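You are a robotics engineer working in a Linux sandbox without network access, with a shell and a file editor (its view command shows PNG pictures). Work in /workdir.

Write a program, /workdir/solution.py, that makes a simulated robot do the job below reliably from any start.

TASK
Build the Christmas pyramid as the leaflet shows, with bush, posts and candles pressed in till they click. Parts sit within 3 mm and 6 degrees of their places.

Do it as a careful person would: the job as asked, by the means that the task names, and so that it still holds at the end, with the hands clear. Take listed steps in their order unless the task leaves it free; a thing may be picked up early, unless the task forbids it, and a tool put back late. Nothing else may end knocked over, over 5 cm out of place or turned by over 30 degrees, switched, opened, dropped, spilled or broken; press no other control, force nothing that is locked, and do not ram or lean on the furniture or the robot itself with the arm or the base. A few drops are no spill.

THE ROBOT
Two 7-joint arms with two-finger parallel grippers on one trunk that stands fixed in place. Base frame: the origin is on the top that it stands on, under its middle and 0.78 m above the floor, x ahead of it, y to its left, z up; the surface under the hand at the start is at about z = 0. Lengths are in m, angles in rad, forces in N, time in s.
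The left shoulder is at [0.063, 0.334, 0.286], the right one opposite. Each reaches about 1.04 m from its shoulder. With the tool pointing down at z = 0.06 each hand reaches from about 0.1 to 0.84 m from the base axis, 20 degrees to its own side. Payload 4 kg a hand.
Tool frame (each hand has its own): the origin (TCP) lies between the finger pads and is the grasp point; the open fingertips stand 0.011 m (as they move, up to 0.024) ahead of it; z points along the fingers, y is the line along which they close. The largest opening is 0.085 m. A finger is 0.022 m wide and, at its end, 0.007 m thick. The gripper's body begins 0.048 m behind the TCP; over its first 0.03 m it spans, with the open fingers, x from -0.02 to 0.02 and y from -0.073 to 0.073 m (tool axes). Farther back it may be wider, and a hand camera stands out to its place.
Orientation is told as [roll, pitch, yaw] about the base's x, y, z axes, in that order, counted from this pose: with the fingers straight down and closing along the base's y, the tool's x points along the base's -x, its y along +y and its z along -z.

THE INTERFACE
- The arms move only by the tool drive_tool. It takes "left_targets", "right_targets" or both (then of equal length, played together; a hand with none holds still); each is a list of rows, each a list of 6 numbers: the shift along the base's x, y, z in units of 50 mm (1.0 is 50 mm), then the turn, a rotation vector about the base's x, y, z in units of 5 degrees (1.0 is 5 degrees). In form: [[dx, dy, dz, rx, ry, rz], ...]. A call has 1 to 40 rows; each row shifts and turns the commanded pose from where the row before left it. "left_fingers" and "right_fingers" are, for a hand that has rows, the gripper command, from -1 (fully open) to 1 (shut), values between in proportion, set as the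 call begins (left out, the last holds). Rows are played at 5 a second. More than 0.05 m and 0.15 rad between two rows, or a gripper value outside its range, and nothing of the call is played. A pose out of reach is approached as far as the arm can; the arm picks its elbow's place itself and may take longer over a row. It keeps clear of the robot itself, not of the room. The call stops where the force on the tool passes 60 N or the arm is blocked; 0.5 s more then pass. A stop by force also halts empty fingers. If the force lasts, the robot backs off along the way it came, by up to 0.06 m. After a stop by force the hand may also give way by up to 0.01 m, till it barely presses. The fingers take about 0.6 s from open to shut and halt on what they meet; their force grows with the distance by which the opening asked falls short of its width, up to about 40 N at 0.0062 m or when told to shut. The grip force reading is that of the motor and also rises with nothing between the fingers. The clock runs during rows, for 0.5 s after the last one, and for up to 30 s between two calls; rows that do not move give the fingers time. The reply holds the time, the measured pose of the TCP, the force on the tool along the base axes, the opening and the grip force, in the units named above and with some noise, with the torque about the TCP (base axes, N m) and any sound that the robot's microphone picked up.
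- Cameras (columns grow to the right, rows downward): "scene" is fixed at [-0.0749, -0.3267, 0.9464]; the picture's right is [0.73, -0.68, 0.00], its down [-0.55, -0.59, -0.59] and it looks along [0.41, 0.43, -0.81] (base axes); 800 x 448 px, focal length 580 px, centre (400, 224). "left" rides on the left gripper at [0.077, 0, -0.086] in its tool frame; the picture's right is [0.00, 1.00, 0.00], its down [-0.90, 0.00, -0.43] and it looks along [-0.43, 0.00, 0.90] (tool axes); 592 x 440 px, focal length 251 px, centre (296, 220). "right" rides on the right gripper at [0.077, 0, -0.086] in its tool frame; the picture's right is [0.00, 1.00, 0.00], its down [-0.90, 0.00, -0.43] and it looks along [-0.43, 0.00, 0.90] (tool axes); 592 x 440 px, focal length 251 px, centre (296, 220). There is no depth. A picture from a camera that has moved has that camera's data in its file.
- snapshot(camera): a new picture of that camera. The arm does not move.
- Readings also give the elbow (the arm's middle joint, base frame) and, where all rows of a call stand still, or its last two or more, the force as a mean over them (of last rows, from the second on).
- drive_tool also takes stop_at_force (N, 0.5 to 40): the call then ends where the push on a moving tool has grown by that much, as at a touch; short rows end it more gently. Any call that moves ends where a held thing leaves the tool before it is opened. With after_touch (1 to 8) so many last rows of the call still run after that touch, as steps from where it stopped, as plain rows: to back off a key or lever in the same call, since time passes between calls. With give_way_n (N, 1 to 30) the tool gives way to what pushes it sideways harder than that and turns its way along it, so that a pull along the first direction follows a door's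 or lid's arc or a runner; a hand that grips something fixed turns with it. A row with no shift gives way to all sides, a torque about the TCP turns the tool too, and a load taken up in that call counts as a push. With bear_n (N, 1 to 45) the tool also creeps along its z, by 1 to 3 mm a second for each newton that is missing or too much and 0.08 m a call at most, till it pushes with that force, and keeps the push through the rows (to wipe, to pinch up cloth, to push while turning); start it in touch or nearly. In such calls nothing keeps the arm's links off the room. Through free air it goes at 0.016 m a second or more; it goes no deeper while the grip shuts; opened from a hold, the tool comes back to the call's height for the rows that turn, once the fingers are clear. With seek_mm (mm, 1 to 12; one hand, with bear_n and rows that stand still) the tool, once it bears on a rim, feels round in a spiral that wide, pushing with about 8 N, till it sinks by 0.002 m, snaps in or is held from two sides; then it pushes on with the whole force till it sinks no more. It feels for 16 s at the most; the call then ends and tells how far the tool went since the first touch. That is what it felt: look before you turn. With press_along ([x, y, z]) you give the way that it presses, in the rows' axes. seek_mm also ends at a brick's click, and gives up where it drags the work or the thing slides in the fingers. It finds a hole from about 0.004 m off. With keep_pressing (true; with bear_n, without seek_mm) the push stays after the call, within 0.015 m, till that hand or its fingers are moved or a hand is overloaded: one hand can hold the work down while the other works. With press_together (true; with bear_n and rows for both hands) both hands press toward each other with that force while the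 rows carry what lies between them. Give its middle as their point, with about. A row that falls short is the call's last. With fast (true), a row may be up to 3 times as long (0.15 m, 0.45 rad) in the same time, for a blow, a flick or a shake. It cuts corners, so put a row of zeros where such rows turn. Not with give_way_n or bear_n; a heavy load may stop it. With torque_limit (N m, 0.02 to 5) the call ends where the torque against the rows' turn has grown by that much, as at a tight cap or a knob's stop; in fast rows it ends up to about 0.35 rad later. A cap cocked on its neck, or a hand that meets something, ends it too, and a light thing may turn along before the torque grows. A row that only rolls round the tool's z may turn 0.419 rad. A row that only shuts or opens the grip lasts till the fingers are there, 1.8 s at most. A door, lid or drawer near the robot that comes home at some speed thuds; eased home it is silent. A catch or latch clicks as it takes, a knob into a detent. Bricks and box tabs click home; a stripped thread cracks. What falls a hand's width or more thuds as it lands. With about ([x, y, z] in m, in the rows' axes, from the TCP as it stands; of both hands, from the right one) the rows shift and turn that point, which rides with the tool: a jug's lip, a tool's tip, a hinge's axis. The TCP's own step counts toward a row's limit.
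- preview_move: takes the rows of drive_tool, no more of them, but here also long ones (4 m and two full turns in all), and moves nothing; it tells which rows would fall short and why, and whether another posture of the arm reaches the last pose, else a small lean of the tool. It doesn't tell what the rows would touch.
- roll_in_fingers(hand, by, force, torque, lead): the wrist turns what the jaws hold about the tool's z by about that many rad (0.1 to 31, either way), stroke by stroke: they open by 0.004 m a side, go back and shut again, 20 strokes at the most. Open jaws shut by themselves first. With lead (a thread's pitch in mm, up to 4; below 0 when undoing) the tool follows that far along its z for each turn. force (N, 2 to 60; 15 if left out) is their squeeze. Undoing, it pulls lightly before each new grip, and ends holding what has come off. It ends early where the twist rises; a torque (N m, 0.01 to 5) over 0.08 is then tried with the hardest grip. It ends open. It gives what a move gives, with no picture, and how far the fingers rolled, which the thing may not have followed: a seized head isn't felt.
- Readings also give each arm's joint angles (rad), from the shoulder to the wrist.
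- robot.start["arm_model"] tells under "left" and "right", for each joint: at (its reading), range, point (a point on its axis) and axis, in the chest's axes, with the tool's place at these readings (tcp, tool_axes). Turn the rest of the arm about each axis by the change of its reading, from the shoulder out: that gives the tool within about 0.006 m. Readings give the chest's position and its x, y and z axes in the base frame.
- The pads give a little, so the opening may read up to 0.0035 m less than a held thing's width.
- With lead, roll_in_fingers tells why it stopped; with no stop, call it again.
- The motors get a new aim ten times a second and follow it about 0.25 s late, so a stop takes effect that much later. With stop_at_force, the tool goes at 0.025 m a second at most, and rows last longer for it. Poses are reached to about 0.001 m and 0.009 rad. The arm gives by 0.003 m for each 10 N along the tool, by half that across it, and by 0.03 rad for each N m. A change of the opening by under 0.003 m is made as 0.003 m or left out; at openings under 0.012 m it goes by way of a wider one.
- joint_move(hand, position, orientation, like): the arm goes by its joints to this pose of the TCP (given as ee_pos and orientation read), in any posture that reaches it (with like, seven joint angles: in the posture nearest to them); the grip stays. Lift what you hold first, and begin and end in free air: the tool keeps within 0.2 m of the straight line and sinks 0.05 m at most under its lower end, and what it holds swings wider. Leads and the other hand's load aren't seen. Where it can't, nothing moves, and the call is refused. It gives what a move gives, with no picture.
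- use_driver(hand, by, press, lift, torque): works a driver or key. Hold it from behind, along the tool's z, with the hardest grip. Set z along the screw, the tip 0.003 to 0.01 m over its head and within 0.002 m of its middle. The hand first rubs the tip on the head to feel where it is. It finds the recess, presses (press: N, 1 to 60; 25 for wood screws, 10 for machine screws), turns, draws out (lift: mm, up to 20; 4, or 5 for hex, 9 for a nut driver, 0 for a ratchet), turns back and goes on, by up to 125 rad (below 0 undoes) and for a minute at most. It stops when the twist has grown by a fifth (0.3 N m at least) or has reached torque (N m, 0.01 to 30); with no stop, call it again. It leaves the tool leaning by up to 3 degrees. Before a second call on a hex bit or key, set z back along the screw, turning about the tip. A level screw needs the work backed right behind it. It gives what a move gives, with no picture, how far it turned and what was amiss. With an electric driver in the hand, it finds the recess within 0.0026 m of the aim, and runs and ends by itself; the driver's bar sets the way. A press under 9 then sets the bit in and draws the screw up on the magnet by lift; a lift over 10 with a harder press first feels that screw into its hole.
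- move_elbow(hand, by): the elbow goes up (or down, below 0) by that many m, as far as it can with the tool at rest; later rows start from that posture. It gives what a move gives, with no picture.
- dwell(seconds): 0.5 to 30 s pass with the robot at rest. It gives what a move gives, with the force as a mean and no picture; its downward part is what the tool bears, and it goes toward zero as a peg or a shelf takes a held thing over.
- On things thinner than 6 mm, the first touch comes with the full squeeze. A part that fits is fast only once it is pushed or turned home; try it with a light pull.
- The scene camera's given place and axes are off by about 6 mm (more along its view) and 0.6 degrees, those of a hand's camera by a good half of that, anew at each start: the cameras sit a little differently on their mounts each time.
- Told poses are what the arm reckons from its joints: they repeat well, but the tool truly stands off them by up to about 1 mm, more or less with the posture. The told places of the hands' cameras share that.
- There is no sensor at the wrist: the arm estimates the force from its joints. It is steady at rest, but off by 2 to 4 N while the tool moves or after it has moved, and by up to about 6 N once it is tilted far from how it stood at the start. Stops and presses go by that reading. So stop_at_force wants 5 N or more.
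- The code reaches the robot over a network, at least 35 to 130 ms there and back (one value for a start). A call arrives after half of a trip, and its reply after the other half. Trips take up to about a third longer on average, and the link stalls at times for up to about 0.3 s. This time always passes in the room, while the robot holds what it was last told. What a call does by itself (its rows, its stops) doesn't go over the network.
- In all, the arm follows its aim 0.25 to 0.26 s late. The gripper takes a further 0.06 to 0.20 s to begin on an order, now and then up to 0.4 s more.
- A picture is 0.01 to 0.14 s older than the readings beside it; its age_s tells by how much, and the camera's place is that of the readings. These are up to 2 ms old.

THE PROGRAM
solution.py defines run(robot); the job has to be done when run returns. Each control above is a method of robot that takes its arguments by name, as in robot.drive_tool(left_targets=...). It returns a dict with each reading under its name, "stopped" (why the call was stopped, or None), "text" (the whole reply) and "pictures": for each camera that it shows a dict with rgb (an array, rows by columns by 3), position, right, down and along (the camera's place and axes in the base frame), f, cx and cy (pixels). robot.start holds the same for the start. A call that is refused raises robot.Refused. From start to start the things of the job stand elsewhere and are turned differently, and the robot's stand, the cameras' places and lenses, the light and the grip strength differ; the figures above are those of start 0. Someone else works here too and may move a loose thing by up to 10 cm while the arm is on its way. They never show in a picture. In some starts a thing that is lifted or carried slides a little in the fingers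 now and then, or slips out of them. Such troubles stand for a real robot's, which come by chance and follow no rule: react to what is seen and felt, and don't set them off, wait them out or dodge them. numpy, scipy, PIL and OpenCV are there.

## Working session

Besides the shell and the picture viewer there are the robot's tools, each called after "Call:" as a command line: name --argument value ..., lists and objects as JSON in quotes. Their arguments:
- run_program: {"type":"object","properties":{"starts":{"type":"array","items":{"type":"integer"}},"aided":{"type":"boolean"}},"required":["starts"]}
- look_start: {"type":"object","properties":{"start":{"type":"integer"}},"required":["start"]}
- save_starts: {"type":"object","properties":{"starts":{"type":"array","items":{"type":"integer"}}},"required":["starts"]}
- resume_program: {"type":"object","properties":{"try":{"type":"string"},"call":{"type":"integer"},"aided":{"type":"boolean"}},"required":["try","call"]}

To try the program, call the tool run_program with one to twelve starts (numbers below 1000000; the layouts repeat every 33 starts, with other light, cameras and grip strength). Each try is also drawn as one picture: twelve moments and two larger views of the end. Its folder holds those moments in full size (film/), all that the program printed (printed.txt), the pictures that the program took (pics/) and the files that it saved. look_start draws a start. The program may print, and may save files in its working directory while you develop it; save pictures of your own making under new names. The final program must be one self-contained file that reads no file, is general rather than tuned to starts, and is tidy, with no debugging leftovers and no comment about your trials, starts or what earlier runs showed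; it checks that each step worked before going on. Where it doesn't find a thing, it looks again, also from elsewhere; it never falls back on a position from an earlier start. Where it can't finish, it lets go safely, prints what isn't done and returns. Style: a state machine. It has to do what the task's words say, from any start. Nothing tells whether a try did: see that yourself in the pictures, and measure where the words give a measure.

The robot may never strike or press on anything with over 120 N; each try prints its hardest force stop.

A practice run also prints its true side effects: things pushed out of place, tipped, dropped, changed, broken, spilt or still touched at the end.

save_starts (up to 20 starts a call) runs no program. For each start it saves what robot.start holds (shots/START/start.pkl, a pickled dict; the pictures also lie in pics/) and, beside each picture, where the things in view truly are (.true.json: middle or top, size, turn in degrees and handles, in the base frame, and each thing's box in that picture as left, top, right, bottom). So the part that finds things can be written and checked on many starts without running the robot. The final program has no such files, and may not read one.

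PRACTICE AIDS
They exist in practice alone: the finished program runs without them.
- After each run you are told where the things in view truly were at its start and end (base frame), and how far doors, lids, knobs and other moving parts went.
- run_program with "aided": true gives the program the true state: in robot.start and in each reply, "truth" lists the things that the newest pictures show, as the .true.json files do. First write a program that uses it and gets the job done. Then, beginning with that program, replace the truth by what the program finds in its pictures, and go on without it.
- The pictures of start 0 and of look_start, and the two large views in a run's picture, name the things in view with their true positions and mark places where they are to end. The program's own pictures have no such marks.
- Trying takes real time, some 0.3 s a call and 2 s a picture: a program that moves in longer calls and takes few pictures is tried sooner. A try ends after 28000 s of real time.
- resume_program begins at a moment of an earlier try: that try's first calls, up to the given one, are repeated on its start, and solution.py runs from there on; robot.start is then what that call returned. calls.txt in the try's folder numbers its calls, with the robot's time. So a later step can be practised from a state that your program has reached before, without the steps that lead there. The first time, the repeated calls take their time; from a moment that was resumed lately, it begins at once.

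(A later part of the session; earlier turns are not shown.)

```bash
cd /workdir && cat src/80_job.py
```

```text
# ---------------------------------------------------------------- the job

class State(enum.Enum):
    SURVEY = enum.auto()        # look over the whole table
    SEARCH = enum.auto()        # look round one spot
    FIND = enum.auto()          # bring the list of parts up to date from those pictures
    CHOOSE = enum.auto()        # plan the leaflet's next step
    APPROACH = enum.auto()      # hover over the part and measure it
    FLATTEN = enum.auto()       # lay a vane that lies on its blade's edge flat
    GRASP = enum.auto()
    ALIGN = enum.auto()         # carry it over its seat and measure both, with the other hand looking on
    INSERT = enum.auto()
    SET_DOWN = enum.auto()      # put it on the mat, to be gripped anew
    RELEASE = enum.auto()
    CHECK = enum.auto()         # see that it sits in its seat
    PRESS = enum.auto()         # press on a part that has not clicked yet
    SQUARE = enum.auto()        # turn the turntable or the hub back to where the leaflet has it
    INSPECT = enum.auto()       # look round the finished pyramid
    RECOVER = enum.auto()
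    FINISH = enum.auto()
    END = enum.auto()


SURVEY_SPOTS = [(0.23, 0.57, 0), (0.40, 0.52, 10), (0.40, 0.32, 10), (0.40, 0.10, 10), (0.25, 0.08, 0)]
HOPS = np.concatenate([[0 * X], 1.1 * MM * circle(8)[[0, 4, 2, 6, 1, 5, 3, 7]], 2.1 * MM * circle(12)])
LEEWAYS = (0.0, 0.008, 0.016, 0.025, 0.04, 0.06, 0.1)   # by which a hand may reach in among the clutter for a part
HOVER = 0.02    # the height over its seat's mouth at which a part is measured
MOST_SECONDS, MOST_MISHAPS, MOST_DETOURS, MOST_SEARCHES, MOST_TRIES = 3300, 40, 12, 6, 4
TROUBLES = (Failed, ArithmeticError, LookupError, ValueError)   # the latter from pictures that show too little


class Job:
    def __init__(self, robot):
        self.link = Link(robot)
        self.hands = [Hand(self.link, name) for name in HANDS]
        self.hands[0].other, self.hands[1].other = self.hands[::-1]
        self.world = World(self.hands)
        self.planner = Planner(self.world)
        self.hand = self.hands[0]       # the one that works; the other is parked or looks on
        self.watched = False
        self.plan = self.part = None
        self.stance = None              # while the fingers are round a part
        self.views, self.box, self.spot = [], None, None
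        self.mishaps, self.mirages = [], []
        self.unheard = []               # parts that are down in their seats, but were not heard to click
        self.surveys = self.searches = self.approaches = self.tries = self.detours = self.squarings = 0
        self.inspected = False

    @property
    def strain(self):
        """The share of its patience that the job has used up."""
        return max(self.link.readings["t"] / MOST_SECONDS, len(self.mishaps) / MOST_MISHAPS, self.detours / MOST_DETOURS)

    @property
    def quitting(self):
        return self.strain >= 1

    def run(self, state=State.SURVEY):
        while state is not State.END:
            checkpoint(self, state)  #dev
            try:
                state = getattr(self, "on_" + (state if self.strain < 1.1 else State.FINISH).name.lower())()
            except TROUBLES as trouble:
                if not isinstance(trouble, Failed): log('EXCEPTION', traceback.format_exc())  #dev
                print(f"{state.name.lower()}: {trouble}")
                log('FAILED', state.name, trouble)  #dev
                self.mishaps.append(state)
                state = State.RECOVER

    # ------------------------------------------------------------ moving and looking

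    def park(self, hand):
        self.watched = False
        if gap(hand.tool, hand.parking)[0] > 0.02:
            go(self.world, hand, hand.parking)

    def use(self, hand):
        self.park(hand.other)
        self.hand = hand

    def look_from(self, tools):
        views = []
        for tool in tools:
            try:
                go(self.world, self.hand, tool)
            except NoWay as trouble:
                log('skipped view', trouble)  #dev
                continue
            views.append(self.hand.look())
        return views

    def look_round(self, point, distance, stride):
        self.use(self.hand)
        self.link.thudded, self.tries = False, 0
        if len(ring(self.world, self.hand, point, distance)) < 5:
            self.use(min(self.hands, key=lambda hand: math.dist(hand.arm.shoulder, point)))
        self.views = self.look_from(ring(self.world, self.hand, point, distance)[::stride])
        self.box, self.spot = around(point, 0.2), None

    def calibrate_camera(self):
        foot, mount = self.world.first(FOOT), self.hand.mount
        views = self.look_from(ring(self.world, self.hand, foot.middle, 0.35))
        if len(views) < 4:
            raise Failed("too few views of the foot")
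        foot.place = calibrate(mount, views, FOOT.shape, foot.place)
        spots = carry(foot.place, 0.04 * circle(40) + 0.02 * Z)
        colours = np.concatenate([view.lookup(view.rgb, view.project(spots)) for view in views])
        mount.cast[:2] = np.median(tones(colours), 0)[:2] - FOOT_TONE
        mount.known = True
        log('calibrated', self.hand.name, len(views), eul(mount.error), eul(foot.place), mount.cast, min(refine(FOOT.shape, foot.place, [v], [.001] * 6, slacks=(1, 1, .8)).score for v in views))  #dev

    def call_onlooker(self):
        """Brings the other hand to where it sees the held part from the side."""
        seated = self.goal() @ inverse(self.hand.grip)
        for tool in side_views(self.world, self.hand, [seated, shifted(seated, BACK * self.plan.put.away)])[:4]:
            try:
                travel(self.world, self.hand.other, tool)
            except NoWay as trouble:
                log('no side view', trouble)  #dev
                continue
            self.watched = True
            log('onlooker', tooleul(tool), detail=True)  #dev
            return

    def side_view(self):
        """The onlooker's picture, in a list that is empty if there is no onlooker."""
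        views = [self.hand.other.look()] if self.watched else []
        for view in views:
            register(self.world, view)
        return views

    def track_host(self, views):
        """Measures the spindle or the rotor that the held part is to go on."""
        world, kind = self.world, self.part.kind
        host = SPINDLE if kind in THREADED else STEPS[kind].parent
        if host is SPINDLE:
            return track_spindle(world, views)
        return host is FOOT or track_rotor(world, world.first(host), views)

    # ------------------------------------------------------------ fitting a part

    def goal(self):
        """The seat's pose, turned as the plan has the part go in."""
        kind, put = self.part.kind, self.plan.put
        place = self.world.first(STEPS[kind].parent).place @ STEPS[kind].seats[put.site.seat]
        if not kind.folds:
            return spun_like(place, put.place)
        return min(likenesses(kind, place), key=lambda like: gap(like, put.place)[1])

    def off_plan(self):
        """Whether the hand would stand elsewhere at the seat than where it is known to have room."""
        return not np.less(gap(self.goal() @ inverse(self.hand.grip), self.plan.put.tool), (6 * MM, 4.5 * DEG)).all()

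    def replan(self, to_seat=True):
        """Finds a way to put the part as it is now held into a seat, or else on the mat."""
        self.use(self.hand)
        planner, grasp = self.planner, replace(self.plan.grasp, tool=inverse(self.hand.grip), turns_into=None)
        choices = [planner.spare_sites, planner.seats][:1 + grasp.firm][::-1 if to_seat and not self.quitting else 1]
        put = next(filter(None, (planner.stance(self.hand, grasp, sites(self.part)) for sites in choices)), None)
        if not put:
            raise Failed(f"no place to put the {self.part.kind.name}")
        self.plan = Plan(self.hand, grasp, self.plan.take, put)
        log('REPLAN', put.site.seat, put.cost, tooleul(put.tool))  #dev
        return State.SET_DOWN if put.site.seat is None else State.ALIGN

    def steer(self, place):
        """Brings the held part's lower end to a pose more finely than the arm's own steps."""
        hand, tilt = self.hand, np.zeros(3)
        hand.move(place @ inverse(hand.grip), 0.06)
        for _ in range(3):
            miss = level(place[:3, 3] - hand.held[:3, 3])
            log('  miss', miss * 1000, detail=True)  #dev
            if np.linalg.norm(miss) < 0.4 * MM:
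                break
            lever = hand.held[2, 3] - hand.tool[2, 3]
            spin = np.cross(Z, miss) / lever
            if np.linalg.norm(miss) > 0.7 * MM or np.linalg.norm(tilt + spin) > 1.6 * DEG or abs(lever) > 0.07:
                hand.step(miss)
            else:
                hand.step(np.zeros(3), spin)
                tilt += spin

    def work_in(self, way, spare=2 * MM):
        """Lowers the held part by a vector, or to within `spare` of that; where it stands on a rim, it tries beside."""
        hand, down = self.hand, unit(way)
        end, last = hand.tool[:3, 3] + way, HOPS[0]
        for hop in HOPS[:21 if self.tries else 9]:
            if hop.any():
                hand.drive([np.r_[-2.5 * MM * down, 0, 0, 0], np.r_[hop - last, 0, 0, 0]])
            hand.sink(down, (end - hand.tool[:3, 3]) @ down)
            log('  in', np.linalg.norm(way) * 1000, 'hop', hop[:2] * 1000, 'left', (end - hand.tool[:3, 3]) @ down * 1000, 'off', (hand.held[:3, 3] - self.goal()[:3, 3]) * 1000, detail=not hop.any() and (end - hand.tool[:3, 3]) @ down < spare)  #dev
            if (end - hand.tool[:3, 3]) @ down < spare or self.link.clicked:
                return
            if not hop.any(): show('blocked', hand.look(), [(self.part.kind.shape, hand.held)], (), hand.held[:3, 3]); log('  truth', truth_of(self.link, self.part))  #dev
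            last = hop
        raise Failed(f"the {self.part.kind.name} does not go in")

    def thread(self, goal):
        """Passes the held part over the spindle's tip and shoulder."""
        spindle = self.world.first(SPINDLE).place
        self.steer(pose(carry(spindle, (TIP + 3 * MM) * Z), goal[:3, :3]))
        self.work_in(-11 * MM * spindle[:3, 2])
        self.work_in(-(TIP - SHOULDER - 3 * MM) * spindle[:3, 2])

    def reach_in(self, stance, tool):
        self.hand.move(shifted(tool, 0.03 * stance.away))
        self.stance = stance
        self.hand.move(tool, 0.05, stop_at_force=12)

    def let_go(self):
        stance, self.stance, self.hand.load = self.stance, None, None
        self.hand.open(stance.opening)
        self.hand.move(shifted(self.hand.tool, BACK * stance.away), 0.06)

    def count_as_fitted(self):
        part, step = self.part, STEPS[self.part.kind]
        part.parent, part.seat = self.world.first(step.parent), self.plan.put.site.seat
        part.place = step.resting(part.parent, part.seat)
        if part.kind in (TURNTABLE, HUB):
            part.place = spun_like(part.place, self.hand.tool @ self.hand.grip)
        part.fast = step.clicks and self.link.clicked

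    def askew(self):
        """By how much the part's full rotor is turned from where the leaflet has it."""
        rotor = self.part.parent
        if rotor.kind not in THREADED or len(self.world.fitted(self.part.kind)) < self.part.kind.count:
            return 0.0
        wanted = self.world.first(FOOT).place @ STEPS[rotor.kind].seats[0]
        return wrap(yaw_of(rotor.place) - yaw_of(wanted), 2 * math.pi / rotor.kind.folds)

    def undone(self):
        """The parts that are not known to be home, in the leaflet's order."""
        home = {kind: sum(t.fast or not step.clicks for t in self.world.fitted(kind)) for kind, step in STEPS.items()}
        return [kind for kind in STEPS for _ in range(kind.count - home[kind])]

    # ------------------------------------------------------------ states

    def on_survey(self):
        world, self.views = self.world, []
        aside, yaw = (0.04 * math.sin(2.1 * self.surveys) * (X + Y), math.pi + 0.4 * math.sin(1.3 * self.surveys))
        self.surveys += 1
        for hand in sorted(self.hands, key=lambda hand: hand is not self.hand):
            self.use(hand)
            self.views += self.look_from([pose(aside + (x, y * hand.side, 0.3), tool_turn(yaw, pitch * DEG))
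                                          for x, y, pitch in SURVEY_SPOTS])
            if not world.first(FOOT):
                fits = search(FOOT, self.views, (0.2, 0.55, -0.3, 0.35), world)
                log('foot', [f.score for f in fits[:2]])  #dev
                if fits and fits[0].score > 0.2:
                    world.add(FOOT, min(likenesses(FOOT, fits[0].place), key=lambda place: abs(yaw_of(place))))
            if world.first(FOOT) and not hand.mount.known:
                self.calibrate_camera()
        if not all(hand.mount.known for hand in self.hands):
            raise Failed("the foot has not been seen by both hands")
        foot = world.first(FOOT).place
        if not world.mat:
            world.mat = find_mat(self.views, foot)
            world.fence()
        self.box, self.spot = (0.03, 0.62, foot[1, 3] - 0.55, foot[1, 3] + 0.6), None
        return State.FIND

    def on_search(self):
        self.look_round(self.spot, 0.3, 2)
        return State.FIND

    def on_inspect(self):
        self.inspected = True
        self.look_round(self.world.first(FOOT).middle + 0.1 * Z, 0.3, 1)
        return State.FIND

    def on_find(self):
        world = self.world
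        review_fitted(world, self.views)
        for thing in review_loose(world, [t for t in world.things if not t.parent and t.kind is not FOOT], self.views):
            world.remove(thing)
        leads = find_missing(world, self.views, self.box, self.mirages)
        self.views = []
        suspects = [t.middle for t in world.things if t.doubts]
        if self.quitting or not (suspects or any(world.missing(kind) for kind in STEPS)):
            return State.CHOOSE
        self.searches += 1
        if self.searches > MOST_SEARCHES:
            return State.CHOOSE
        self.spot = next(iter(leads + suspects), None)
        return State.SEARCH if self.spot is not None and self.searches % 2 else State.SURVEY

    def on_choose(self):
        world, undone = self.world, self.undone()
        world.fence()
        if self.quitting or not undone:
            return State.FINISH if self.quitting or self.inspected else State.INSPECT
        if self.link.thudded or self.tries >= MOST_TRIES:
            self.spot = world.first(FOOT).middle
            return State.SEARCH
        kind = undone[0]
        self.part = next((t for t in world.fitted(kind) if STEPS[kind].clicks and not t.fast), None)
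        if self.part:
            return State.PRESS
        loose = world.loose(kind)
        if not loose:
            return State.SURVEY if self.searches <= MOST_SEARCHES else State.FINISH
        in_the_way = [t for t in loose if np.linalg.norm(level(t.middle - world.first(FOOT).middle)) < 0.11]
        near_clutter = any(world.zone_room(carry(t.place, kind.shape.sparse)).min() < 0.04 for t in loose)
        for leeway in LEEWAYS if near_clutter else LEEWAYS[:1]:
            world.fence(leeway)
            self.plan = self.planner.next_move(in_the_way[:1] or loose, self.hand)
            if self.plan:
                break
        else:
            world.fence()
            self.spot = loose[self.searches % len(loose)].middle
            self.searches += 1
            print(f"no way to take a {kind.name} to its place")
            return State.SEARCH if self.searches <= MOST_SEARCHES else State.FINISH
        self.part, self.tries = self.plan.take.site.thing, 0
        p = self.plan; log('PLAN', kind.name, p.hand.name, 'seat', p.put.site.seat, 'cost', p.take.cost, p.put.cost, 'grasp', tooleul(p.grasp.tool), 'take', tooleul(p.take.tool), round(p.take.opening * 1000), 'put', tooleul(p.put.tool), round(p.put.opening * 1000))  #dev
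        return State.APPROACH

    def on_approach(self):
        world, take, grasp, part = self.world, self.plan.take, self.plan.grasp, self.part
        self.use(self.plan.hand)
        self.hand.open(take.opening)
        self.approaches += 1
        point, place, views = carry(take.place, grasp.point), take.place, []
        for last, leeway in ((False, (15 * MM, 25 * DEG)), (True, (5 * MM, 7 * DEG))):
            hover = shifted(place @ grasp.tool, BACK * take.away)
            if last:
                go(world, self.hand, hover)
                views.append(self.hand.look())
            else:
                views = self.look_from(viewpoints(world, self.hand, hover, point, [part], 1))
            if not views:
                continue
            others = occluders(world, part)
            fit = best_fit(locate(part.kind, start, views, world, others) for start in (take.place, place)[:1 + last])
            latest = refine(part.kind.shape, fit.place, views[-1:], [0.5 * MM] * 3 + [1 * DEG] * 3, others, (1, 0.8))
            log('close', fit.score, fit.count, 'latest', latest.score, latest.count, 'moved', eul(inverse(take.place) @ fit.place), truth_of(self.link, Thing(part.kind, fit.place)), detail=fit.score > 0.55)  #dev
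            show('close', views[-1], [(part.kind.shape, fit.place)], occluders(world, part))  #dev
            if last and fit.score < 0.38 or latest.count > 50 and latest.score < 0.25:
                self.spot = part.middle
                self.mirages.append((part.kind, part.place))
                world.remove(part)
                raise Failed(f"the {part.kind.name} is not where it was")
            if fit.score > 0.5 or last:
                part.place = place = fit.place if part.kind.folds else spun_like(fit.place, take.place)
            if not np.less(gap(place @ grasp.tool, take.tool), leeway).all():
                log('replanning', gap(place @ grasp.tool, take.tool))  #dev
                if self.approaches > 1:
                    self.planner.failures.append((self.hand, take.tool))
                return State.CHOOSE
        near = [t for t in world.things if not t.parent and t.kind is not FOOT and t is not part and math.dist(t.middle, point) < 0.08]
        review_loose(world, near, views)
        self.approaches = 0
        return State.GRASP if grasp.width else State.FLATTEN

    def on_flatten(self):
        hand, part, (low, high) = self.hand, self.part, blade_edges(self.part.place)
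        width, outward = math.dist(low, high), unit(level(high - low))
        angles = np.linspace(math.asin((high - low)[2] / width), 3.5 * MM / width, 14)
        arc = [low + width * (math.cos(angle) * outward + math.sin(angle) * Z) - 2 * MM * outward for angle in angles]
        log('FLATTEN', hand.name, tooleul(hand.tool), eul(self.part.place), truth_of(self.link, self.part))  #dev
        self.detours, self.spot = self.detours + 1, part.middle
        self.world.remove(part)
        hand.move(part.place @ self.plan.grasp.tool, 0.05, stop_at_force=12)
        try:
            hand.follow([shifted(hand.tool, point - carry(part.place, self.plan.grasp.point)) for point in arc])
        except NoWay:
            self.world.stands.append((VANE_HOLDER.shape, pose(arc[-1] - 4 * MM * Z)))
        hand.step(BACK * Z)
        return State.SEARCH

    def on_grasp(self):
        hand, part, grasp = self.hand, self.part, self.plan.grasp
        tool = part.place @ grasp.tool
        lack = 1 * MM - self.world.height(jaws_shape(half_mm(grasp.width)), tool)
        self.reach_in(self.plan.take, shifted(tool, max(0.0, lack) * Z))
        off = inverse(tool) @ hand.tool
        hand.shut()
        log('grasped', hand.opening * 1000, 'of', grasp.width * 1000, eul(off), hand.reading('wrist_force'), detail=True)  #dev
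        if not grasp.held.width - 4 * MM < hand.opening < grasp.width + 3 * MM:
            raise Failed(f"the fingers missed the {part.kind.name}")
        miss = pose(off[:3, 3] * (1, 0, 1), turn(rotvec(off) * Y))
        hand.load, hand.grip, hand.girth = part, inverse(grasp.held.tool @ miss), min(hand.opening, grasp.held.width)
        self.plan.grasp, self.stance, aside = grasp.held, None, self.plan.take.site.aside
        if aside.any():
            log('ASIDE', aside * 1000)  #dev
            hand.step(aside[2] * Z, speed=0.03)
            hand.step(level(aside), stop_at_force=12)
        hand.step(self.world.way_out(part) * Z, speed=0.06)
        if grasp.turns_into and hand.opening > grasp.held.width + 2.5 * MM:
            hand.grip, self.plan.grasp = inverse(grasp.tool @ miss), grasp
            self.planner.jams += 1
            return self.replan()
        return State.SET_DOWN if self.plan.put.site.seat is None else State.ALIGN

    def on_align(self):
        world, hand, kind = self.world, self.hand, self.part.kind
        step = STEPS[kind]

        def above(height):
            return self.goal() @ pose((step.depth + height) * Z) @ inverse(hand.grip)

        hosts = world.all(step.parent) + world.all(BUSH) + world.all(SPINDLE) * (kind in THREADED)
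        tools = viewpoints(world, hand, above(HOVER), carry(self.goal(), step.depth * Z), hosts, 1 + (self.tries > 0))
        views = self.look_from(tools) or self.look_from([above(HOVER + 0.04)])
        if views and not track_foot(world, views):
            views += self.look_from(ring(world, hand, world.first(FOOT).middle, 0.4)[::3])
            track_foot(world, views)
        if self.off_plan():
            return self.replan()
        go(world, hand, above(HOVER))
        views.append(hand.look())
        foot_seen = track_foot(world, views)
        if self.off_plan():
            return self.replan()
        self.call_onlooker()
        side = self.side_view()
        if not (foot_seen or side and track_foot(world, side)):
            raise Failed("the foot is not seen")
        if not self.track_host(views + side):
            raise Failed(f"the {kind.name}'s seat is not seen")
        fit = fit_grip(world, hand, views[-1:] + side)
        for v in views[-1:] + side: show('grip', v, [(kind.shape, fit.place)], occluders(world, self.part))  #dev
        if not side: log('UNWATCHED', fit.score)  #dev
        if fit.score < 0.35:
            raise Failed(f"the {kind.name} is not seen in the fingers")
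        hand.grip = inverse(hand.tool) @ fit.place
        self.part.place = fit.place
        return self.replan() if self.off_plan() else State.INSERT

    def on_insert(self):
        hand, kind, goal = self.hand, self.part.kind, self.goal()
        step, axis, self.link.clicked = STEPS[kind], goal[:3, 2], False
        if kind in (TURNTABLE, BEAM):
            self.thread(goal)
        if kind is not TURNTABLE:
            self.steer(goal @ pose((0.018 if kind is BEAM else step.depth + 3 * MM) * Z))
        way = goal[:3, 3] - 1.5 * MM * axis - hand.held[:3, 3]
        self.work_in(way if kind is TURNTABLE else way @ axis * axis, 1.5 * MM + min(0.45 * step.depth, 5 * MM))
        if step.clicks and not self.link.clicked:
            hand.sink(-axis, 0.02, force=28 if hand.tool[2, 2] < -0.95 else 16)
            log('  pressed', self.link.clicked, (hand.held[:3, 3] - goal[:3, 3]) * 1000, detail=self.link.clicked)  #dev
        return State.RELEASE

    def on_set_down(self):
        hand, put = self.hand, self.plan.put
        self.detours += 1
        go(self.world, hand, shifted(put.tool, 0.025 * Z))
        hand.move(shifted(put.tool, 0.015 * Z), 0.05, stop_at_force=12)
        hand.sink(-Z, 0.016, force=3)
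        as_planned = gap(hand.held, put.place)[1] < 10 * DEG
        self.part.place, self.stance = put.place, put
        self.let_go()
        if put.site.steady and as_planned:
            return State.CHOOSE
        self.spot = level(self.part.middle)
        self.world.remove(self.part)
        return State.SEARCH

    def on_release(self):
        self.count_as_fitted()
        self.plan.put.tool, self.stance = inverse(self.part.parent.place) @ self.hand.tool, self.plan.put
        self.searches, self.detours, self.squarings, self.inspected = 0, 0, 0, False
        self.let_go()
        self.part.fast = STEPS[self.part.kind].clicks and self.link.clicked
        return State.CHECK

    def on_check(self):
        world, part = self.world, self.part
        views = [self.hand.look(), *self.side_view()]
        for again in (False, True):
            if again:
                views += self.look_from(viewpoints(world, self.hand, self.hand.tool, part.middle, [part], 2))
            if part.parent.kind in THREADED:
                track_rotor(world, part.parent, views)
            if in_seat(world, part, views) or part.fast:
                log('FITTED', part.kind.name, part.seat, truth_of(self.link, part), 'askew', self.askew() / DEG)  #dev
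                return State.SQUARE if abs(self.askew()) > 3 * DEG and self.squarings < 2 else State.CHOOSE
        part.doubts, self.spot = SURE, part.middle
        raise Failed(f"the {part.kind.name} is not seen in its seat")

    def on_press(self):
        part, self.link.clicked = self.part, False
        rest, top = STEPS[part.kind].resting(part.parent, part.seat), part.kind.shape.skin[:, 2].max() * Z
        self.plan = self.planner.poke(Site(part, part.place), carry(part.place, top) + 6 * MM * Z, (0,), self.hand)
        proud = 0.0
        if self.plan:
            hand, over = self.plan.hand, self.plan.take.tool
            self.use(hand)
            go(self.world, hand, shifted(over, BACK * Z))
            hand.shut()
            hand.move(over, 0.05, stop_at_force=12)
            hand.sink(-Z, 0.034, force=46)
            proud = (carry(hand.tool, fingertip(0) * Z) - carry(rest, top))[2]
            hand.move(shifted(over, 0.03 * Z))
            log('  top press', self.link.clicked, proud * 1000)  #dev
        if not self.link.clicked:
            if part.doubted or proud > 3 * MM:
                part.parent = part.seat = None
                raise Failed(f"the {part.kind.name} is not down in its seat")
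            self.unheard.append(part)
        part.place, part.fast, part.doubts = rest, True, 0
        return State.CHOOSE

    def on_square(self):
        world, hand, rotor, put = self.world, self.hand, self.part.parent, self.plan.put
        self.squarings += 1
        angle, centre, tool = -self.askew(), rotor.place[:3, 3], rotor.place @ put.tool
        turns = [np.r_[0, 0, 0, angle * share * Z] for share in np.linspace(0, 1, 2 + int(abs(angle) / (2.5 * DEG)))]
        tools, shape = [nudge(tool, by, centre) for by in turns], hand_shape(half_mm(put.opening))
        fixed = [t.body for t in world.things if t is not rotor and t.parent is not rotor]
        log('SQUARE', angle / DEG)  #dev
        if hand.arm.glide(hand.joints, *tools) is None or any(
                nearness(shape, t, fixed) < 2 * MM or world.zone_room(carry(t, shape.sparse)).min() < 0 for t in tools):
            return State.CHOOSE
        go(world, hand, shifted(tool, BACK * put.away))
        self.reach_in(put, tool)
        hand.shut()
        hand.follow(tools[1:])
        world.shift(rotor, nudge(rotor.place, turns[-1], centre))
        self.let_go()
        return State.CHECK

    def on_recover(self):
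        world, hand, failed = self.world, self.hand, self.mishaps[-1]
        if not world.mat:
            return State.FINISH if self.quitting or self.surveys > MOST_SEARCHES else State.SURVEY
        if hand.has_lost_load:
            hand.load, self.spot = None, level(self.part.middle)
            if failed is State.INSERT:
                self.count_as_fitted()
                self.part.doubts = SURE
            else:
                world.remove(self.part)
            hand.step(BACK * Z, speed=0.06)
        if hand.load:
            self.tries += 1
            if self.tries > 1:
                self.planner.failures.append((hand, self.plan.put.tool))
            if world.room(hand, hand.tool) < 0.012:
                hand.step(world.way_out(self.part) * Z, speed=0.05)
            return self.replan(self.tries < MOST_TRIES)
        if self.stance:
            self.let_go()
        elif world.room(hand, hand.tool) < 1 * MM:
            hand.step(0.03 * Z, speed=0.05)
        if failed in (State.APPROACH, State.GRASP):
            self.planner.failures.append((self.plan.hand, self.plan.take.tool))
        return State.CHOOSE if self.spot is None or self.quitting else State.SEARCH

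    def on_finish(self):
        hand, undone = self.hand, self.undone()
        try:
            if hand.load and not hand.has_lost_load:
                hand.sink(-Z, self.world.height(*hand.load.body), force=3)
                hand.load = None
                hand.open(hand.opening + 0.012)
                hand.step(BACK * Z, speed=0.06)
            hand.load = None
            self.park(hand)
            self.park(hand.other)
        except TROUBLES as trouble:
            print(f"finish: {trouble}")
        faults = [kind.name for kind in undone] + [f"{t.kind.name} (no click heard)" for t in self.unheard]
        faults += [f"{t.kind.name} (not seen in its seat)" for t in self.world.things if t.doubted]
        print("not done: " + ", ".join(faults) if faults else "the pyramid is built")
        return State.END


def run(robot):
    Job(robot).run()
```

```bash
cd /workdir && cat src/65_world.py src/40_parts.py src/45_gripper.py
```

```text
# ---------------------------------------------------------------- what stands where

SURE = 2    # after so many doubts a fitted part counts as missing


@dataclass(eq=False)
class Thing:
    kind: Kind
    place: np.ndarray
    parent: object = None       # the thing that it has been fitted to
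    seat: int = None
    fast: bool = False          # it has been pressed home
    doubts: int = 0             # how often in a row it was looked for in its seat and not seen

    @property
    def doubted(self):
        return self.doubts >= SURE

    @property
    def body(self):
        return self.kind.shape, self.place

    @property
    def middle(self):
        return carry(self.place, self.kind.shape.middle)


def block(x0, x1, y0, y1, height):
    """A keep-out zone on the table; sizes in m."""
    return Shape([Prism("pad", np.array(rect(x0, x1, y0, y1)) / MM, -50, height / MM)], 200), pose()


def nearness(shape, place, bodies, far=0.025):
    """How near a shape comes to some bodies, up to `far`."""
    back, points = inverse(place), carry(place, shape.sparse)
    low, high = points.min(0) - far, points.max(0) + far
    for (other, where), distance in zip(bodies, shape.distance(carry(back, middles(bodies)))):
        if distance - other.radius < far:
            skin = carry(where, other.skin)
            skin = skin[((skin > low) & (skin < high)).all(1)]
            if len(skin):
                far = min(far, shape.distance(carry(back, skin)).min())
    return far


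class World:
    """The parts, and the zones that the hands keep out of."""

    def __init__(self, hands):
        self.hands, self.things, self.stands = hands, [], []
        self.mat = None
        self.zones = [block(-0.2, 1.0, -0.9, 0.9, 0.19), block(0.58, 1.0, -0.5, 0.5, 0.28)]

    def fence(self, leeway=0.0):
        """Sets the zones round the leaflet behind the mat and the clutter beside it, the latter drawn back by a leeway."""
        corners = carry(self.mat[1], self.mat[0].solids[0].outline)
        right, back = corners[:, 1].min() - leeway, corners[:, 0].max()
        leaflet = Shape([Prism("pad", [(0, -50), (300, -50), (300, 275), (150, 275), (0, 10)], -185, 185,
                               pose(rotation=np.array([X, Z, -Y]).T))], 200)
        self.zones = [(leaflet, pose((back, self.first(FOOT).place[1, 3], 0))),
                      block(0.44, 0.9, right - 0.6, right - 0.025, 0.075), block(0.1, 0.9, right - 0.6, right - 0.13, 0.16),
                      block(0.1, 0.44, right - 0.6, right - 0.035, 0.055)]

    def all(self, kind):
        return [t for t in self.things if t.kind is kind]

    def first(self, kind):
        return next(iter(self.all(kind)), None)

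    def fitted(self, kind):
        return [t for t in self.all(kind) if t.parent]

    def loose(self, kind):
        return [t for t in self.all(kind) if not t.parent]

    def missing(self, kind):
        return kind.count - sum(not t.doubted for t in self.all(kind))

    def bodies(self, *skipped):
        return [t.body for t in self.things if t not in skipped] + self.stands

    def add(self, kind, place):
        """Notes a loose part; if all of its kind were counted, it is one that has left its seat."""
        if len(self.all(kind)) == kind.count:
            self.remove(next(t for t in self.all(kind) if t.doubted))
        self.things.append(Thing(kind, place))

    def remove(self, thing):
        for child in [t for t in self.things if t.parent is thing]:
            self.remove(child)
        self.things.remove(thing)

    def shift(self, thing, place):
        """Moves a thing together with all that has been fitted to it."""
        for child in self.things:
            if child.parent is thing:
                self.shift(child, place @ inverse(thing.place) @ child.place)
        thing.place = place

    def floor(self, point, kind):
        """The height of what a loose part would lie on."""
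        if kind is FOOT:
            return MAT_TOP
        slab, place = self.mat
        if math.dist(point[:2], self.first(FOOT).place[:2, 3]) < 0.1:
            return MAT_TOP + 20 * MM
        return MAT_TOP if slab.distance(carry(inverse(place), [(point[0], point[1], 0)]))[0] < 0 else 0.0

    def height(self, shape, place):
        """How far a shape stays over the table and the mat."""
        points = carry(place, shape.sparse)
        if self.mat is None or points[:, 2].min() > 0.04:
            return points[:, 2].min()
        return min(points[:, 2].min(), self.mat[0].distance(carry(inverse(self.mat[1]), points)).min())

    def robot_room(self, shape, place, other_arm):
        """How near a shape comes to the trunk and to the links of the other arm."""
        links = [(0 * Z, 0.13 * Z, 0.075), (0.13 * Z, 0.9 * Z - 0.07 * X, 0.045), *other_arm,
                 *((level(hand.arm.shoulder), hand.arm.shoulder, 0.062) for hand in self.hands)]
        points = carry(place, shape.sparse)
        return min(segment_distance(points, a, b).min() - radius for a, b, radius in links)

    def zone_room(self, points):
        return np.min([zone.distance(carry(inverse(where), points)) for zone, where in self.zones], 0)

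    def clearance(self, shape, place, other_arm, skipped=None):
        """How near a shape comes to the things and the zones; negative too where it touches the robot."""
        robot = self.robot_room(shape, place, other_arm)
        if robot < 0:
            return robot
        return min(nearness(shape, place, self.bodies(skipped)), self.zone_room(carry(place, shape.sparse)).min())

    def forearm_room(self, hand, joints):
        elbow, wrist, _ = hand.arm.forward(joints)
        if min(elbow[2], wrist[2]) > 0.36:
            return math.inf
        spine = np.linspace(elbow, wrist, 12)
        return min(shape.distance(carry(inverse(where), spine)).min() for shape, where in self.zones + self.bodies()) - 0.06

    def room(self, hand, tool):
        """The least distance of a hand and its load, at this tool pose, from anything."""
        bodies, other_arm = [(hand.shape, tool)], hand.other.links(hand.other.joints)
        if hand.load:
            bodies.append((hand.load.kind.shape, tool @ hand.grip))
        return min(min(self.clearance(*body, other_arm, hand.load), self.height(*body)) for body in bodies)

    def passable(self, hand, start, goal, margin):
        """Whether a straight move keeps a margin, or at least the room that it starts with."""
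        distance, angle = gap(start, goal)
        room = self.room(hand, start)
        margin, share = min(margin, room - 0.5 * MM), 0.0
        while share < 1 and room > margin:
            share = min(1.0, share + max(room, 8 * MM) / max(distance + 0.15 * angle, MM))
            room = self.room(hand, between(start, goal, share))
        return room > margin

    def way_out(self, thing, aside=0 * Z):
        """How far a part has to go straight up to come clear of the things round it."""
        for rise in np.arange(0.02, 0.2, 0.005):
            if nearness(thing.kind.shape, shifted(thing.place, aside + rise * Z), self.bodies(thing)) > 4 * MM:
                return rise + 5 * MM
        return 0.025

    def way_aside(self, thing):
        """The least shift, a little up and then level, that draws a part out from under the fitted ones."""
        shape, others = thing.kind.shape, self.bodies(thing)
        roofs = [t.body for t in self.things if t.parent and t.kind in (TURNTABLE, BEAM, HUB, VANE)]

        def covered(shift, margin):
            return any(nearness(shape, shifted(thing.place, shift + rise * Z), roofs) < margin
                       for rise in np.arange(0.01, 0.22, 0.005))

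        if not covered(0 * Z, 1.5 * MM):
            return 0 * Z
        ways = list(itertools.product((0.008, 0.003, 0.013), circle(24)))
        for length in np.arange(0.005, 0.16, 0.005):
            ways = [(lift, way) for lift, way in ways if nearness(shape, shifted(thing.place, lift * Z + length * way), others) > -1 * MM]
            for shift in (lift * Z + length * way for lift, way in ways):
                if not covered(shift, 6 * MM):
                    return shift
        return 0 * Z


# ---------------------------------------------------------------- getting about

def clearings(world, hand, tool, joints, margin):
    """Ways from a pose to where the hand has room to swing: up; also out beside the shoulder and in far from it."""
    inward, corners, slope = unit(level(hand.arm.shoulder - tool[:3, 3])), [tool], None
    for rise in (0, 0.03, 0.03, 0.04, 0.05, 0.06, 0.07):
        if rise and corners[-1][2, 3] > 0.4:
            return
        for share in (-1, 0) if world.robot_room(hand.shape, corners[-1], []) < margin else (0, 1, 2.5):
            raised = shifted(corners[-1], rise * (Z + share * inward))
            posture = hand.arm.glide(joints, raised)
            if posture is not None and (not rise or world.passable(hand, corners[-1], raised, 1 * MM)):
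                break
        else:
            return
        if rise:
            corners, slope, joints = (corners[:-1] if share == slope else corners) + [raised], share, posture
        if world.room(hand, raised) > margin:
            yield corners, joints


def swingable(world, hand, first, last, margin):
    """Whether the straight way from one posture to another is clear and stays over the table."""
    way = max(abs(last - first).max(), 4 * gap(hand.arm.forward(first)[2], hand.arm.forward(last)[2])[0])
    path = [first + share * (last - first) for share in steps(way, 4 * margin)]
    tools = [hand.arm.forward(posture)[2] for posture in path]
    return (all(tool[0, 3] > 0 and abs(tool[1, 3]) < 0.85 and tool[2, 3] < 0.75 for tool in tools)
            and all(world.room(hand, tool) > margin for tool in tools[::3] + tools[1::3] + tools[2::3])
            and all(world.forearm_room(hand, posture) > 0.01 for posture in path))


def routes(world, hand, start, joints, goal, margin):
    """Clear ways between two tool poses: up as little as needed, across by the joints, and down."""
    posture, cost = hand.arm.best(goal)
    if cost == math.inf:
        return
    pairs = itertools.product(clearings(world, hand, start, joints, margin), clearings(world, hand, goal, posture, margin))
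    for (up, first), (down, last) in sorted(pairs, key=lambda pair: sum(way[-1][2, 3] for way, _ in pair)):
        if swingable(world, hand, first, last, margin):
            yield up[1:], down[::-1], last


def travel(world, hand, goal, margin=0.02):
    """Takes a hand to a tool pose; the way is planned anew if the arm takes another posture as it rises."""
    for _ in range(3):
        up, down, joints = next(routes(world, hand, hand.tool, hand.joints, goal, margin), ((), (), None))
        for tool in up:
            hand.move(tool)
        if up and not swingable(world, hand, hand.joints, joints, 0.8 * margin):
            continue
        if not down:
            break
        hand.move_joints(down[0], joints)
        for tool in down[1:]:
            hand.move(tool)
        return
    raise NoWay(f"the {hand.name} hand has no clear way")


def go(world, hand, goal):
    """Moves a hand straight to a pose close by; else it travels there, if need be by way of open air."""
    distance, angle = gap(hand.tool, goal)
    if (distance < 0.2 and angle < 0.3 and hand.arm.glide(hand.joints, goal) is not None
            and world.passable(hand, hand.tool, goal, 4 * MM)):
        hand.move(goal)
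        return
    vias = [pose((x, y * hand.side, 0.38), tool_turn(math.pi + yaw * hand.side))
            for yaw in (0, -1.3, 1.3) for x, y in ((0.42, 0.2), (0.36, 0.48))]
    refusals = 0
    for margin, via in itertools.product((0.02, 0.011), [None, *vias]):
        try:
            if via is not None:
                if not any(routes(world, hand, via, hand.arm.best(via)[0], goal, margin)):
                    continue
                log('detour', margin, tooleul(via))  #dev
                travel(world, hand, via, margin)
            travel(world, hand, goal, margin)
            return
        except NoWay as trouble:
            refusals += isinstance(trouble, Refusal)
            if refusals == 3:
                break
    raise NoWay(f"the {hand.name} hand has no clear way")


# ---------------------------------------------------------------- where to look from

def facing(point, rotation, distance):
    """The tool pose at which the camera has a point well in view."""
    return pose(point - rotation @ (LENS[:3, 3] + distance * unit((-0.17, 0, 1))), rotation)


def ring(world, hand, point, distance):
    """Tool poses that show a point from many sides."""
    heading, tools = math.pi + 0.5 * math.atan2(*(point - hand.arm.shoulder)[1::-1]), []
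    for yaw, pitch, roll in ((70, 0, 0), (40, 18, 0), (20, 0, 25), (0, -12, 0), (-20, 0, -22), (-50, 15, 0), (-80, 0, 0)):
        rotation = tool_turn(heading + hand.side * yaw * DEG, pitch * DEG, hand.side * roll * DEG)
        choices = (facing(point, rotation, distance + extra) for extra in (0, 0.04, 0.08))
        tools += itertools.islice((t for t in choices if hand.arm.best(t)[1] < 2 and world.room(hand, t) > 0.02), 1)
    return tools


def sees(hand, tool, points, blockers):
    """The share of the points that a hand's camera would have in plain view."""
    camera = tool @ LENS
    seen = carry(inverse(camera), points)
    plain = (abs(seen[:, 0]) < 1.0 * seen[:, 2]) & (abs(seen[:, 1]) < 0.78 * seen[:, 2])
    bodies = [(jaws_shape(half_mm(hand.opening)), tool), *blockers]
    if hand.load:
        bodies.append((hand.load.kind.shape, tool @ hand.grip))
    return (plain & in_sight(points, camera[:3, 3], bodies)).mean()


def viewpoints(world, hand, base, point, skipped, count):
    """Tool poses near a base pose that show a point from directions as different as may be."""
    points, blockers = point + 8 * MM * circle(6), world.bodies(hand.load, *skipped)
    like, choices = hand.arm.best(base)[0], []
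    for rise, reach, way in itertools.product((0.02, 0.06, 0.11), (0.05, 0.09), circle(8)):
        tool = shifted(base, rise * Z + reach * way)
        share = sees(hand, tool, points, blockers)
        if share > 0.6 and hand.arm.best(tool)[1] < math.inf and hand.arm.glide(like, tool) is not None and world.room(hand, tool) > 0.012:
            eye = carry(tool, LENS[:3, 3]) - point
            choices.append((tool, unit(eye), share - 2.5 * np.linalg.norm(eye)))
    chosen, directions = [], [unit(carry(base, LENS[:3, 3]) - point)] if count == 1 else []
    while choices and len(chosen) < count:
        tool, direction, _ = choices.pop(int(np.argmax(
            [merit + 1.5 * min([0.6] + [np.linalg.norm(look - d) for d in directions]) for _, look, merit in choices])))
        chosen.append(tool)
        directions.append(direction)
    return chosen


def slide_information(hand, eye, blockers):
    """How much the edges that an eye sees of a held part tell of its shift and turn between the pads."""
    tool, place = hand.tool, hand.held
    points, tangents, _, _ = hand.load.kind.shape.contour(carry(inverse(place), eye))
    seen = in_sight(carry(place, points), eye, blockers)
    points, tangents = carry(place, points[seen]), tangents[seen] @ place[:3, :3].T
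    normals = np.cross(tangents, points - eye) / ((points - eye) ** 2).sum(1)[:, None]
    rows = np.c_[normals @ tool[:3, (0, 2)], np.cross(points - tool[:3, 3], normals) @ tool[:3, 1] / 0.03]
    return rows.T @ rows


def arms_apart(links, others):
    return min(segment_distance(np.linspace(a, b, 8), c, d).min() - r - s for a, b, r in links for c, d, s in others)


def side_views(world, worker, tools):
    """Poses, best first, from which the other hand sees a held part and keeps clear of the worker at these tool poses."""
    helper, part = worker.other, worker.load
    point, things = (part.middle + part.place[:3, 3]) / 2, world.bodies(part)
    postures = [worker.joints] + [worker.arm.glide(worker.joints, tool) for tool in tools]
    sweep = [link for joints in postures if joints is not None for link in worker.links(joints)]
    jaws = jaws_shape(half_mm(worker.opening)), worker.tool
    known = slide_information(worker, carry(worker.tool, LENS[:3, 3]), [jaws]) + 10 * np.eye(3)
    rim, blockers = carry(world.first(FOOT).place, 0.105 * circle(12) + 0.02 * Z), [(worker.shape, worker.tool), *things]
    choices = []
    for yaw, pitch, spin in itertools.product(steps(16, 1) * 2 * math.pi, (45, 65), (0, -1, 1)):
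        rotation = tool_turn(yaw, pitch * DEG) @ turn(Z * spin * math.pi / 2)
        for distance in (0.23, 0.27, 0.32):
            tool = facing(point, rotation, distance)
            joints, cost = helper.arm.best(tool)
            if (cost < 3 and arms_apart(helper.links(joints), sweep) > 0.015 and world.room(helper, tool) > 0.021
                    and world.forearm_room(helper, joints) > 0.02):
                told = known + slide_information(worker, carry(tool, LENS[:3, 3]), blockers)
                merit = np.log(np.linalg.det(told)) + 2 * min(0.5, sees(helper, tool, rim, []))
                choices.append((merit - 0.3 * cost - 0.3 * abs(joints - helper.joints).max(), tool))
                break
    return [tool for _, tool in sorted(choices, key=lambda choice: -choice[0])]

# ---------------------------------------------------------------- the kit (sizes in mm, origin under the middle)

MAT_TOP = 9 * MM
POST_SOCKETS = [(0, 68), (0, -68)]
CANDLE_CUPS = [(69.4, 54.2), (69.4, -54.2), (-69.4, 54.2), (-69.4, -54.2)]
SPRUCE_RINGS = [tuple(36 * c[:2]) for c in circle(3)]
VANE_SOCKETS = [pose(20 * MM * c, turn(Z * k * 60 * DEG)) for k, c in enumerate(circle(6))]
BLADE_FRAME = pose((0, 0, 19.3 * MM), turn(X * 30 * DEG))
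BLADE = [(29.8, 11.2), (88, 21.2), (93.7, 19.7), (98, 15.7), (100, 10.5)]


def end_for_end(length):
    return pose(length * MM * Z, turn(X * math.pi))


@dataclass(eq=False)
class Kind:
    name: str
    shape: Shape
    count: int
    folds: int                  # turns about z that look alike; 0 for a round thing
    rests: tuple = ((0, 0),)    # roll and pitch in degrees at which it can lie on a level top
    spares: tuple = ((0, 0),)   # those at which it is set down to be gripped anew
    tips: tuple = ()            # those from which it falls the right way up
    flip: np.ndarray = None     # the half turn after which it looks much the same

    def turns(self, round_steps=24):
        count = self.folds or round_steps
        return [pose(rotation=turn(Z * k * 2 * math.pi / count)) for k in range(count)]


FOOT = Kind("foot", Shape(
    [Round("brass", 0, 5.7, 110, rims=(False, True)), Round("dark", 5.7, 20, 108, 105, rims=(False, True)),
     Round("dark", 20, 28, 14.5, bore=10.1)]
    + [Round("wood", 20, 30, 11.6, bore=4.9, at=at) for at in POST_SOCKETS]
    + [Round("brass", 20, 31, 9.6, bore=6.9, at=at) for at in CANDLE_CUPS]
    + [Round("brass", 20, 22, 11.5, 16.5, at=at, rims=(False, True)) for at in CANDLE_CUPS], 2.5, "dark"), 1, 2)
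BUSH = Kind("bush", Shape([Round("brass", 0, 3, 9.9, rims=(True, False)),
                           Round("brass", 3, 23, 9.9, bore=3.8, rims=(False, True))], 1.5),
            1, 0, rests=((0, 0), (0, 90)), spares=((0, 0), (0, 90)), tips=((0, 20),), flip=end_for_end(23))
SPINDLE = Kind("spindle", Shape([Round("steel", 0, 152.5, 3.65), Round("steel", 22, 25, 9),
                                 Round("steel", 152.5, 176, 2.4)], 1.5),
               1, 0, rests=((0, 0), (0, 92.5)), spares=((0, 92.5),))
TURNTABLE = Kind("turntable", Shape(
    [Round("white", 0, 6, 52), Round("wood", 6, 28, 10, bore=3.9)]
    + [Round("wood", 6, 12, 12.5, bore=9.2, at=at) for at in SPRUCE_RINGS], 2, "white"), 1, 3)
SPRUCE = Kind("spruce", Shape([Round("dark", 0, 13, 8.4), Round("green", 13, 26, 12.6, 8.3),
                               Round("green", 26, 39, 11.2, 5.6), Round("green", 39, 58, 8.3, 0.6)], 1.5),
              3, 0, rests=((0, 0), (0, 97)), spares=((0, 0), (0, 97)))
POST = Kind("post", Shape(
    [Round("wood", 0, 10, 4.6), Round("wood", 10, 12.8, 8.35, rims=(True, False)), Round("red", 12.8, 16.3, 8.6)]
    + turned("wood", [(16.3, 8.35), (23.5, 6.5), (31, 8.2), (50, 7.4), (92, 7.4), (111.5, 8.1), (117, 6.5), (124.9, 8.35)])
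    + [Round("red", 124.9, 128.4, 8.6), Round("wood", 128.4, 131.6, 8.35, rims=(False, True)),
       Round("wood", 131.6, 147, 3.2)]),
    2, 0, rests=((0, 0), (0, 90)), spares=((0, 90),), flip=end_for_end(141.2))
BEAM = Kind("beam", Shape([Prism("dark", rect(-85, 85, -13, 13), 0, 11)]
                          + [Round("dark", 10, 11, r, at=(x, 0), rims=(False, True))
                             for x, r in ((-68, 3.8), (0, 4.5), (68, 3.8))]),
            1, 2, rests=((0, 0), (0, 9)))
CANDLE = Kind("candle", Shape([Round("red", 0, 62.5, 6.8, rims=(True, False)),
                               Round("red", 62.5, 70, 6.8, 2, rims=(False, False))], 1.5),
              4, 0, rests=((0, 0), (0, 90)), spares=((0, 0), (0, 90)), flip=end_for_end(68))
HUB = Kind("hub", Shape(
    [Round("red", 0, 6, 29), Round("red", 6, 36, 8.6, bore=3.0)]
    + [Prism("red", rect(-7.4, 7.4, -6.4, 6.4), 6, 18, frame, rect(-5.3, 5.3, -4.25, 4.25)) for frame in VANE_SOCKETS],
    1.5), 1, 6, rests=((0, 0), (0, 92), (0, 137)), tips=((0, 25), (0, 45)))
VANE = Kind("vane", Shape(
    [Prism("wood", rect(-5, 5, -3.9, 3.9), 0, 13), Prism("wood", rect(-5, 35.7, -3.95, 3.95), 13, 24.1),
     Prism("wood", [(x, -y) for x, y in BLADE] + BLADE[::-1], -0.7, 0.7, BLADE_FRAME)],
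    1.5), 6, 1, rests=((0, 2.5), (-32, 11), (-50, 4), (-68, 0), (-87, -8), (94, -8), (150, 0)), spares=((-32, 11),),
    tips=((-15, 60), (-15, -60), (-15, 76)), flip=BLADE_FRAME @ end_for_end(0) @ inverse(BLADE_FRAME))
VANE_HOLDER = Kind("vane holder", Shape([Prism("wood", rect(-8.2, 8.2, -7.4, 7.4), 0, 12, None, rect(-5.2, 5.2, -4.2, 4.2))],
                                        1.5), 6, 2)
STANDS = {kind: Shape([Round("wood", 0, height, radius)])
          for kind, height, radius in ((SPINDLE, 16, 12), (POST, 9, 12), (CANDLE, 7, 11.6))}


@functools.cache
def stood(kind):
    """A slim part together with the stand that it comes in."""
    return Kind(kind.name, Shape(kind.shape.solids + STANDS[kind].solids, 2, kind.shape.main_paint), kind.count, 0)

# ---------------------------------------------------------------- the hand (tool frame)

LENS = pose((0.0768, 0.0, -0.0858), np.array([[0, -0.9026, -0.4305], [1, 0, 0], [0, -0.4305, 0.9026]]))
WIDEST = 0.085
SIDEWAYS = pose(rotation=np.array([Y, Z, X]).T)


def fingertip(opening):
    """How far the fingertips stand ahead of the TCP."""
    return math.sqrt(0.0565 ** 2 - (opening / 2 - 0.005) ** 2) - 0.0322


def bar(a, b, radius):
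    """The outline of a link between two pivots."""
    along = unit(np.subtract(b, a)) * radius
    side = np.array([-along[1], along[0]])
    corners = [(-1, -0.5), (-0.5, -1), (0.5, -1), (1, -0.5), (1, 0.5), (0.5, 1), (-0.5, 1), (-1, 0.5)]
    return [(b if u > 0 else a) + u * along + v * side for u, v in corners]


@functools.cache
def hand_solids(half):
    """The fingers, the body and the camera, with the pads `half` mm from the middle."""
    tip = fingertip(2 * half * MM) / MM
    bend = math.acos((half - 5) / 56.5) - math.acos(37.5 / 56.5) - 0.13
    crank = (30.6 + 31.8 * math.cos(bend), -83.1 + 31.8 * math.sin(bend))
    outer, inner = (half + 25.7, tip - 51), (half + 7.8, tip - 44.6)
    fingers = []
    for frame in (SIDEWAYS, pose(rotation=turn(Z * math.pi)) @ SIDEWAYS):
        fingers += [Prism("pad", rect(half, half + 7.5, tip - 38, tip), -11, 11, frame),
                    Prism("pad", [(half + 7, tip - 48), outer, (half + 12, tip - 24), (half + 7, tip - 18)], -8, 8, frame),
                    Prism("pad", bar(crank, outer, 7), -13.5, 13.5, frame),
                    Prism("pad", bar((12.7, -76.6), inner, 6), -19.5, 19.5, frame)]
    body = [Prism("pad", rect(-20, 20, -38, 38), -80, -62), Prism("pad", rect(-31, 31, -40, 40), -100, -78),
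            Round("pad", -145, -100, 40), Round("pad", -240, -145, 44), Round("pad", -350, -240, 60)]
    camera = [Prism("pad", rect(-22, 22, -16, 16), -27, 3, LENS), Prism("pad", rect(30, 70, -10, 10), -125, -100),
              Prism("pad", rect(-58, -25, -20, 20), -118, -74), Prism("pad", rect(25, 75, -49, 49), -168, -133)]
    return fingers, body, camera


@functools.cache
def hand_shape(half):
    return Shape(sum(hand_solids(half), []), 8)


def half_mm(opening):
    return round(min(opening, WIDEST) / (2 * MM))


@functools.cache
def jaws_shape(half):
    """The part of the hand that its own camera sees."""
    fingers, body, _ = hand_solids(half)
    return Shape(fingers + body[:2], 8)
```

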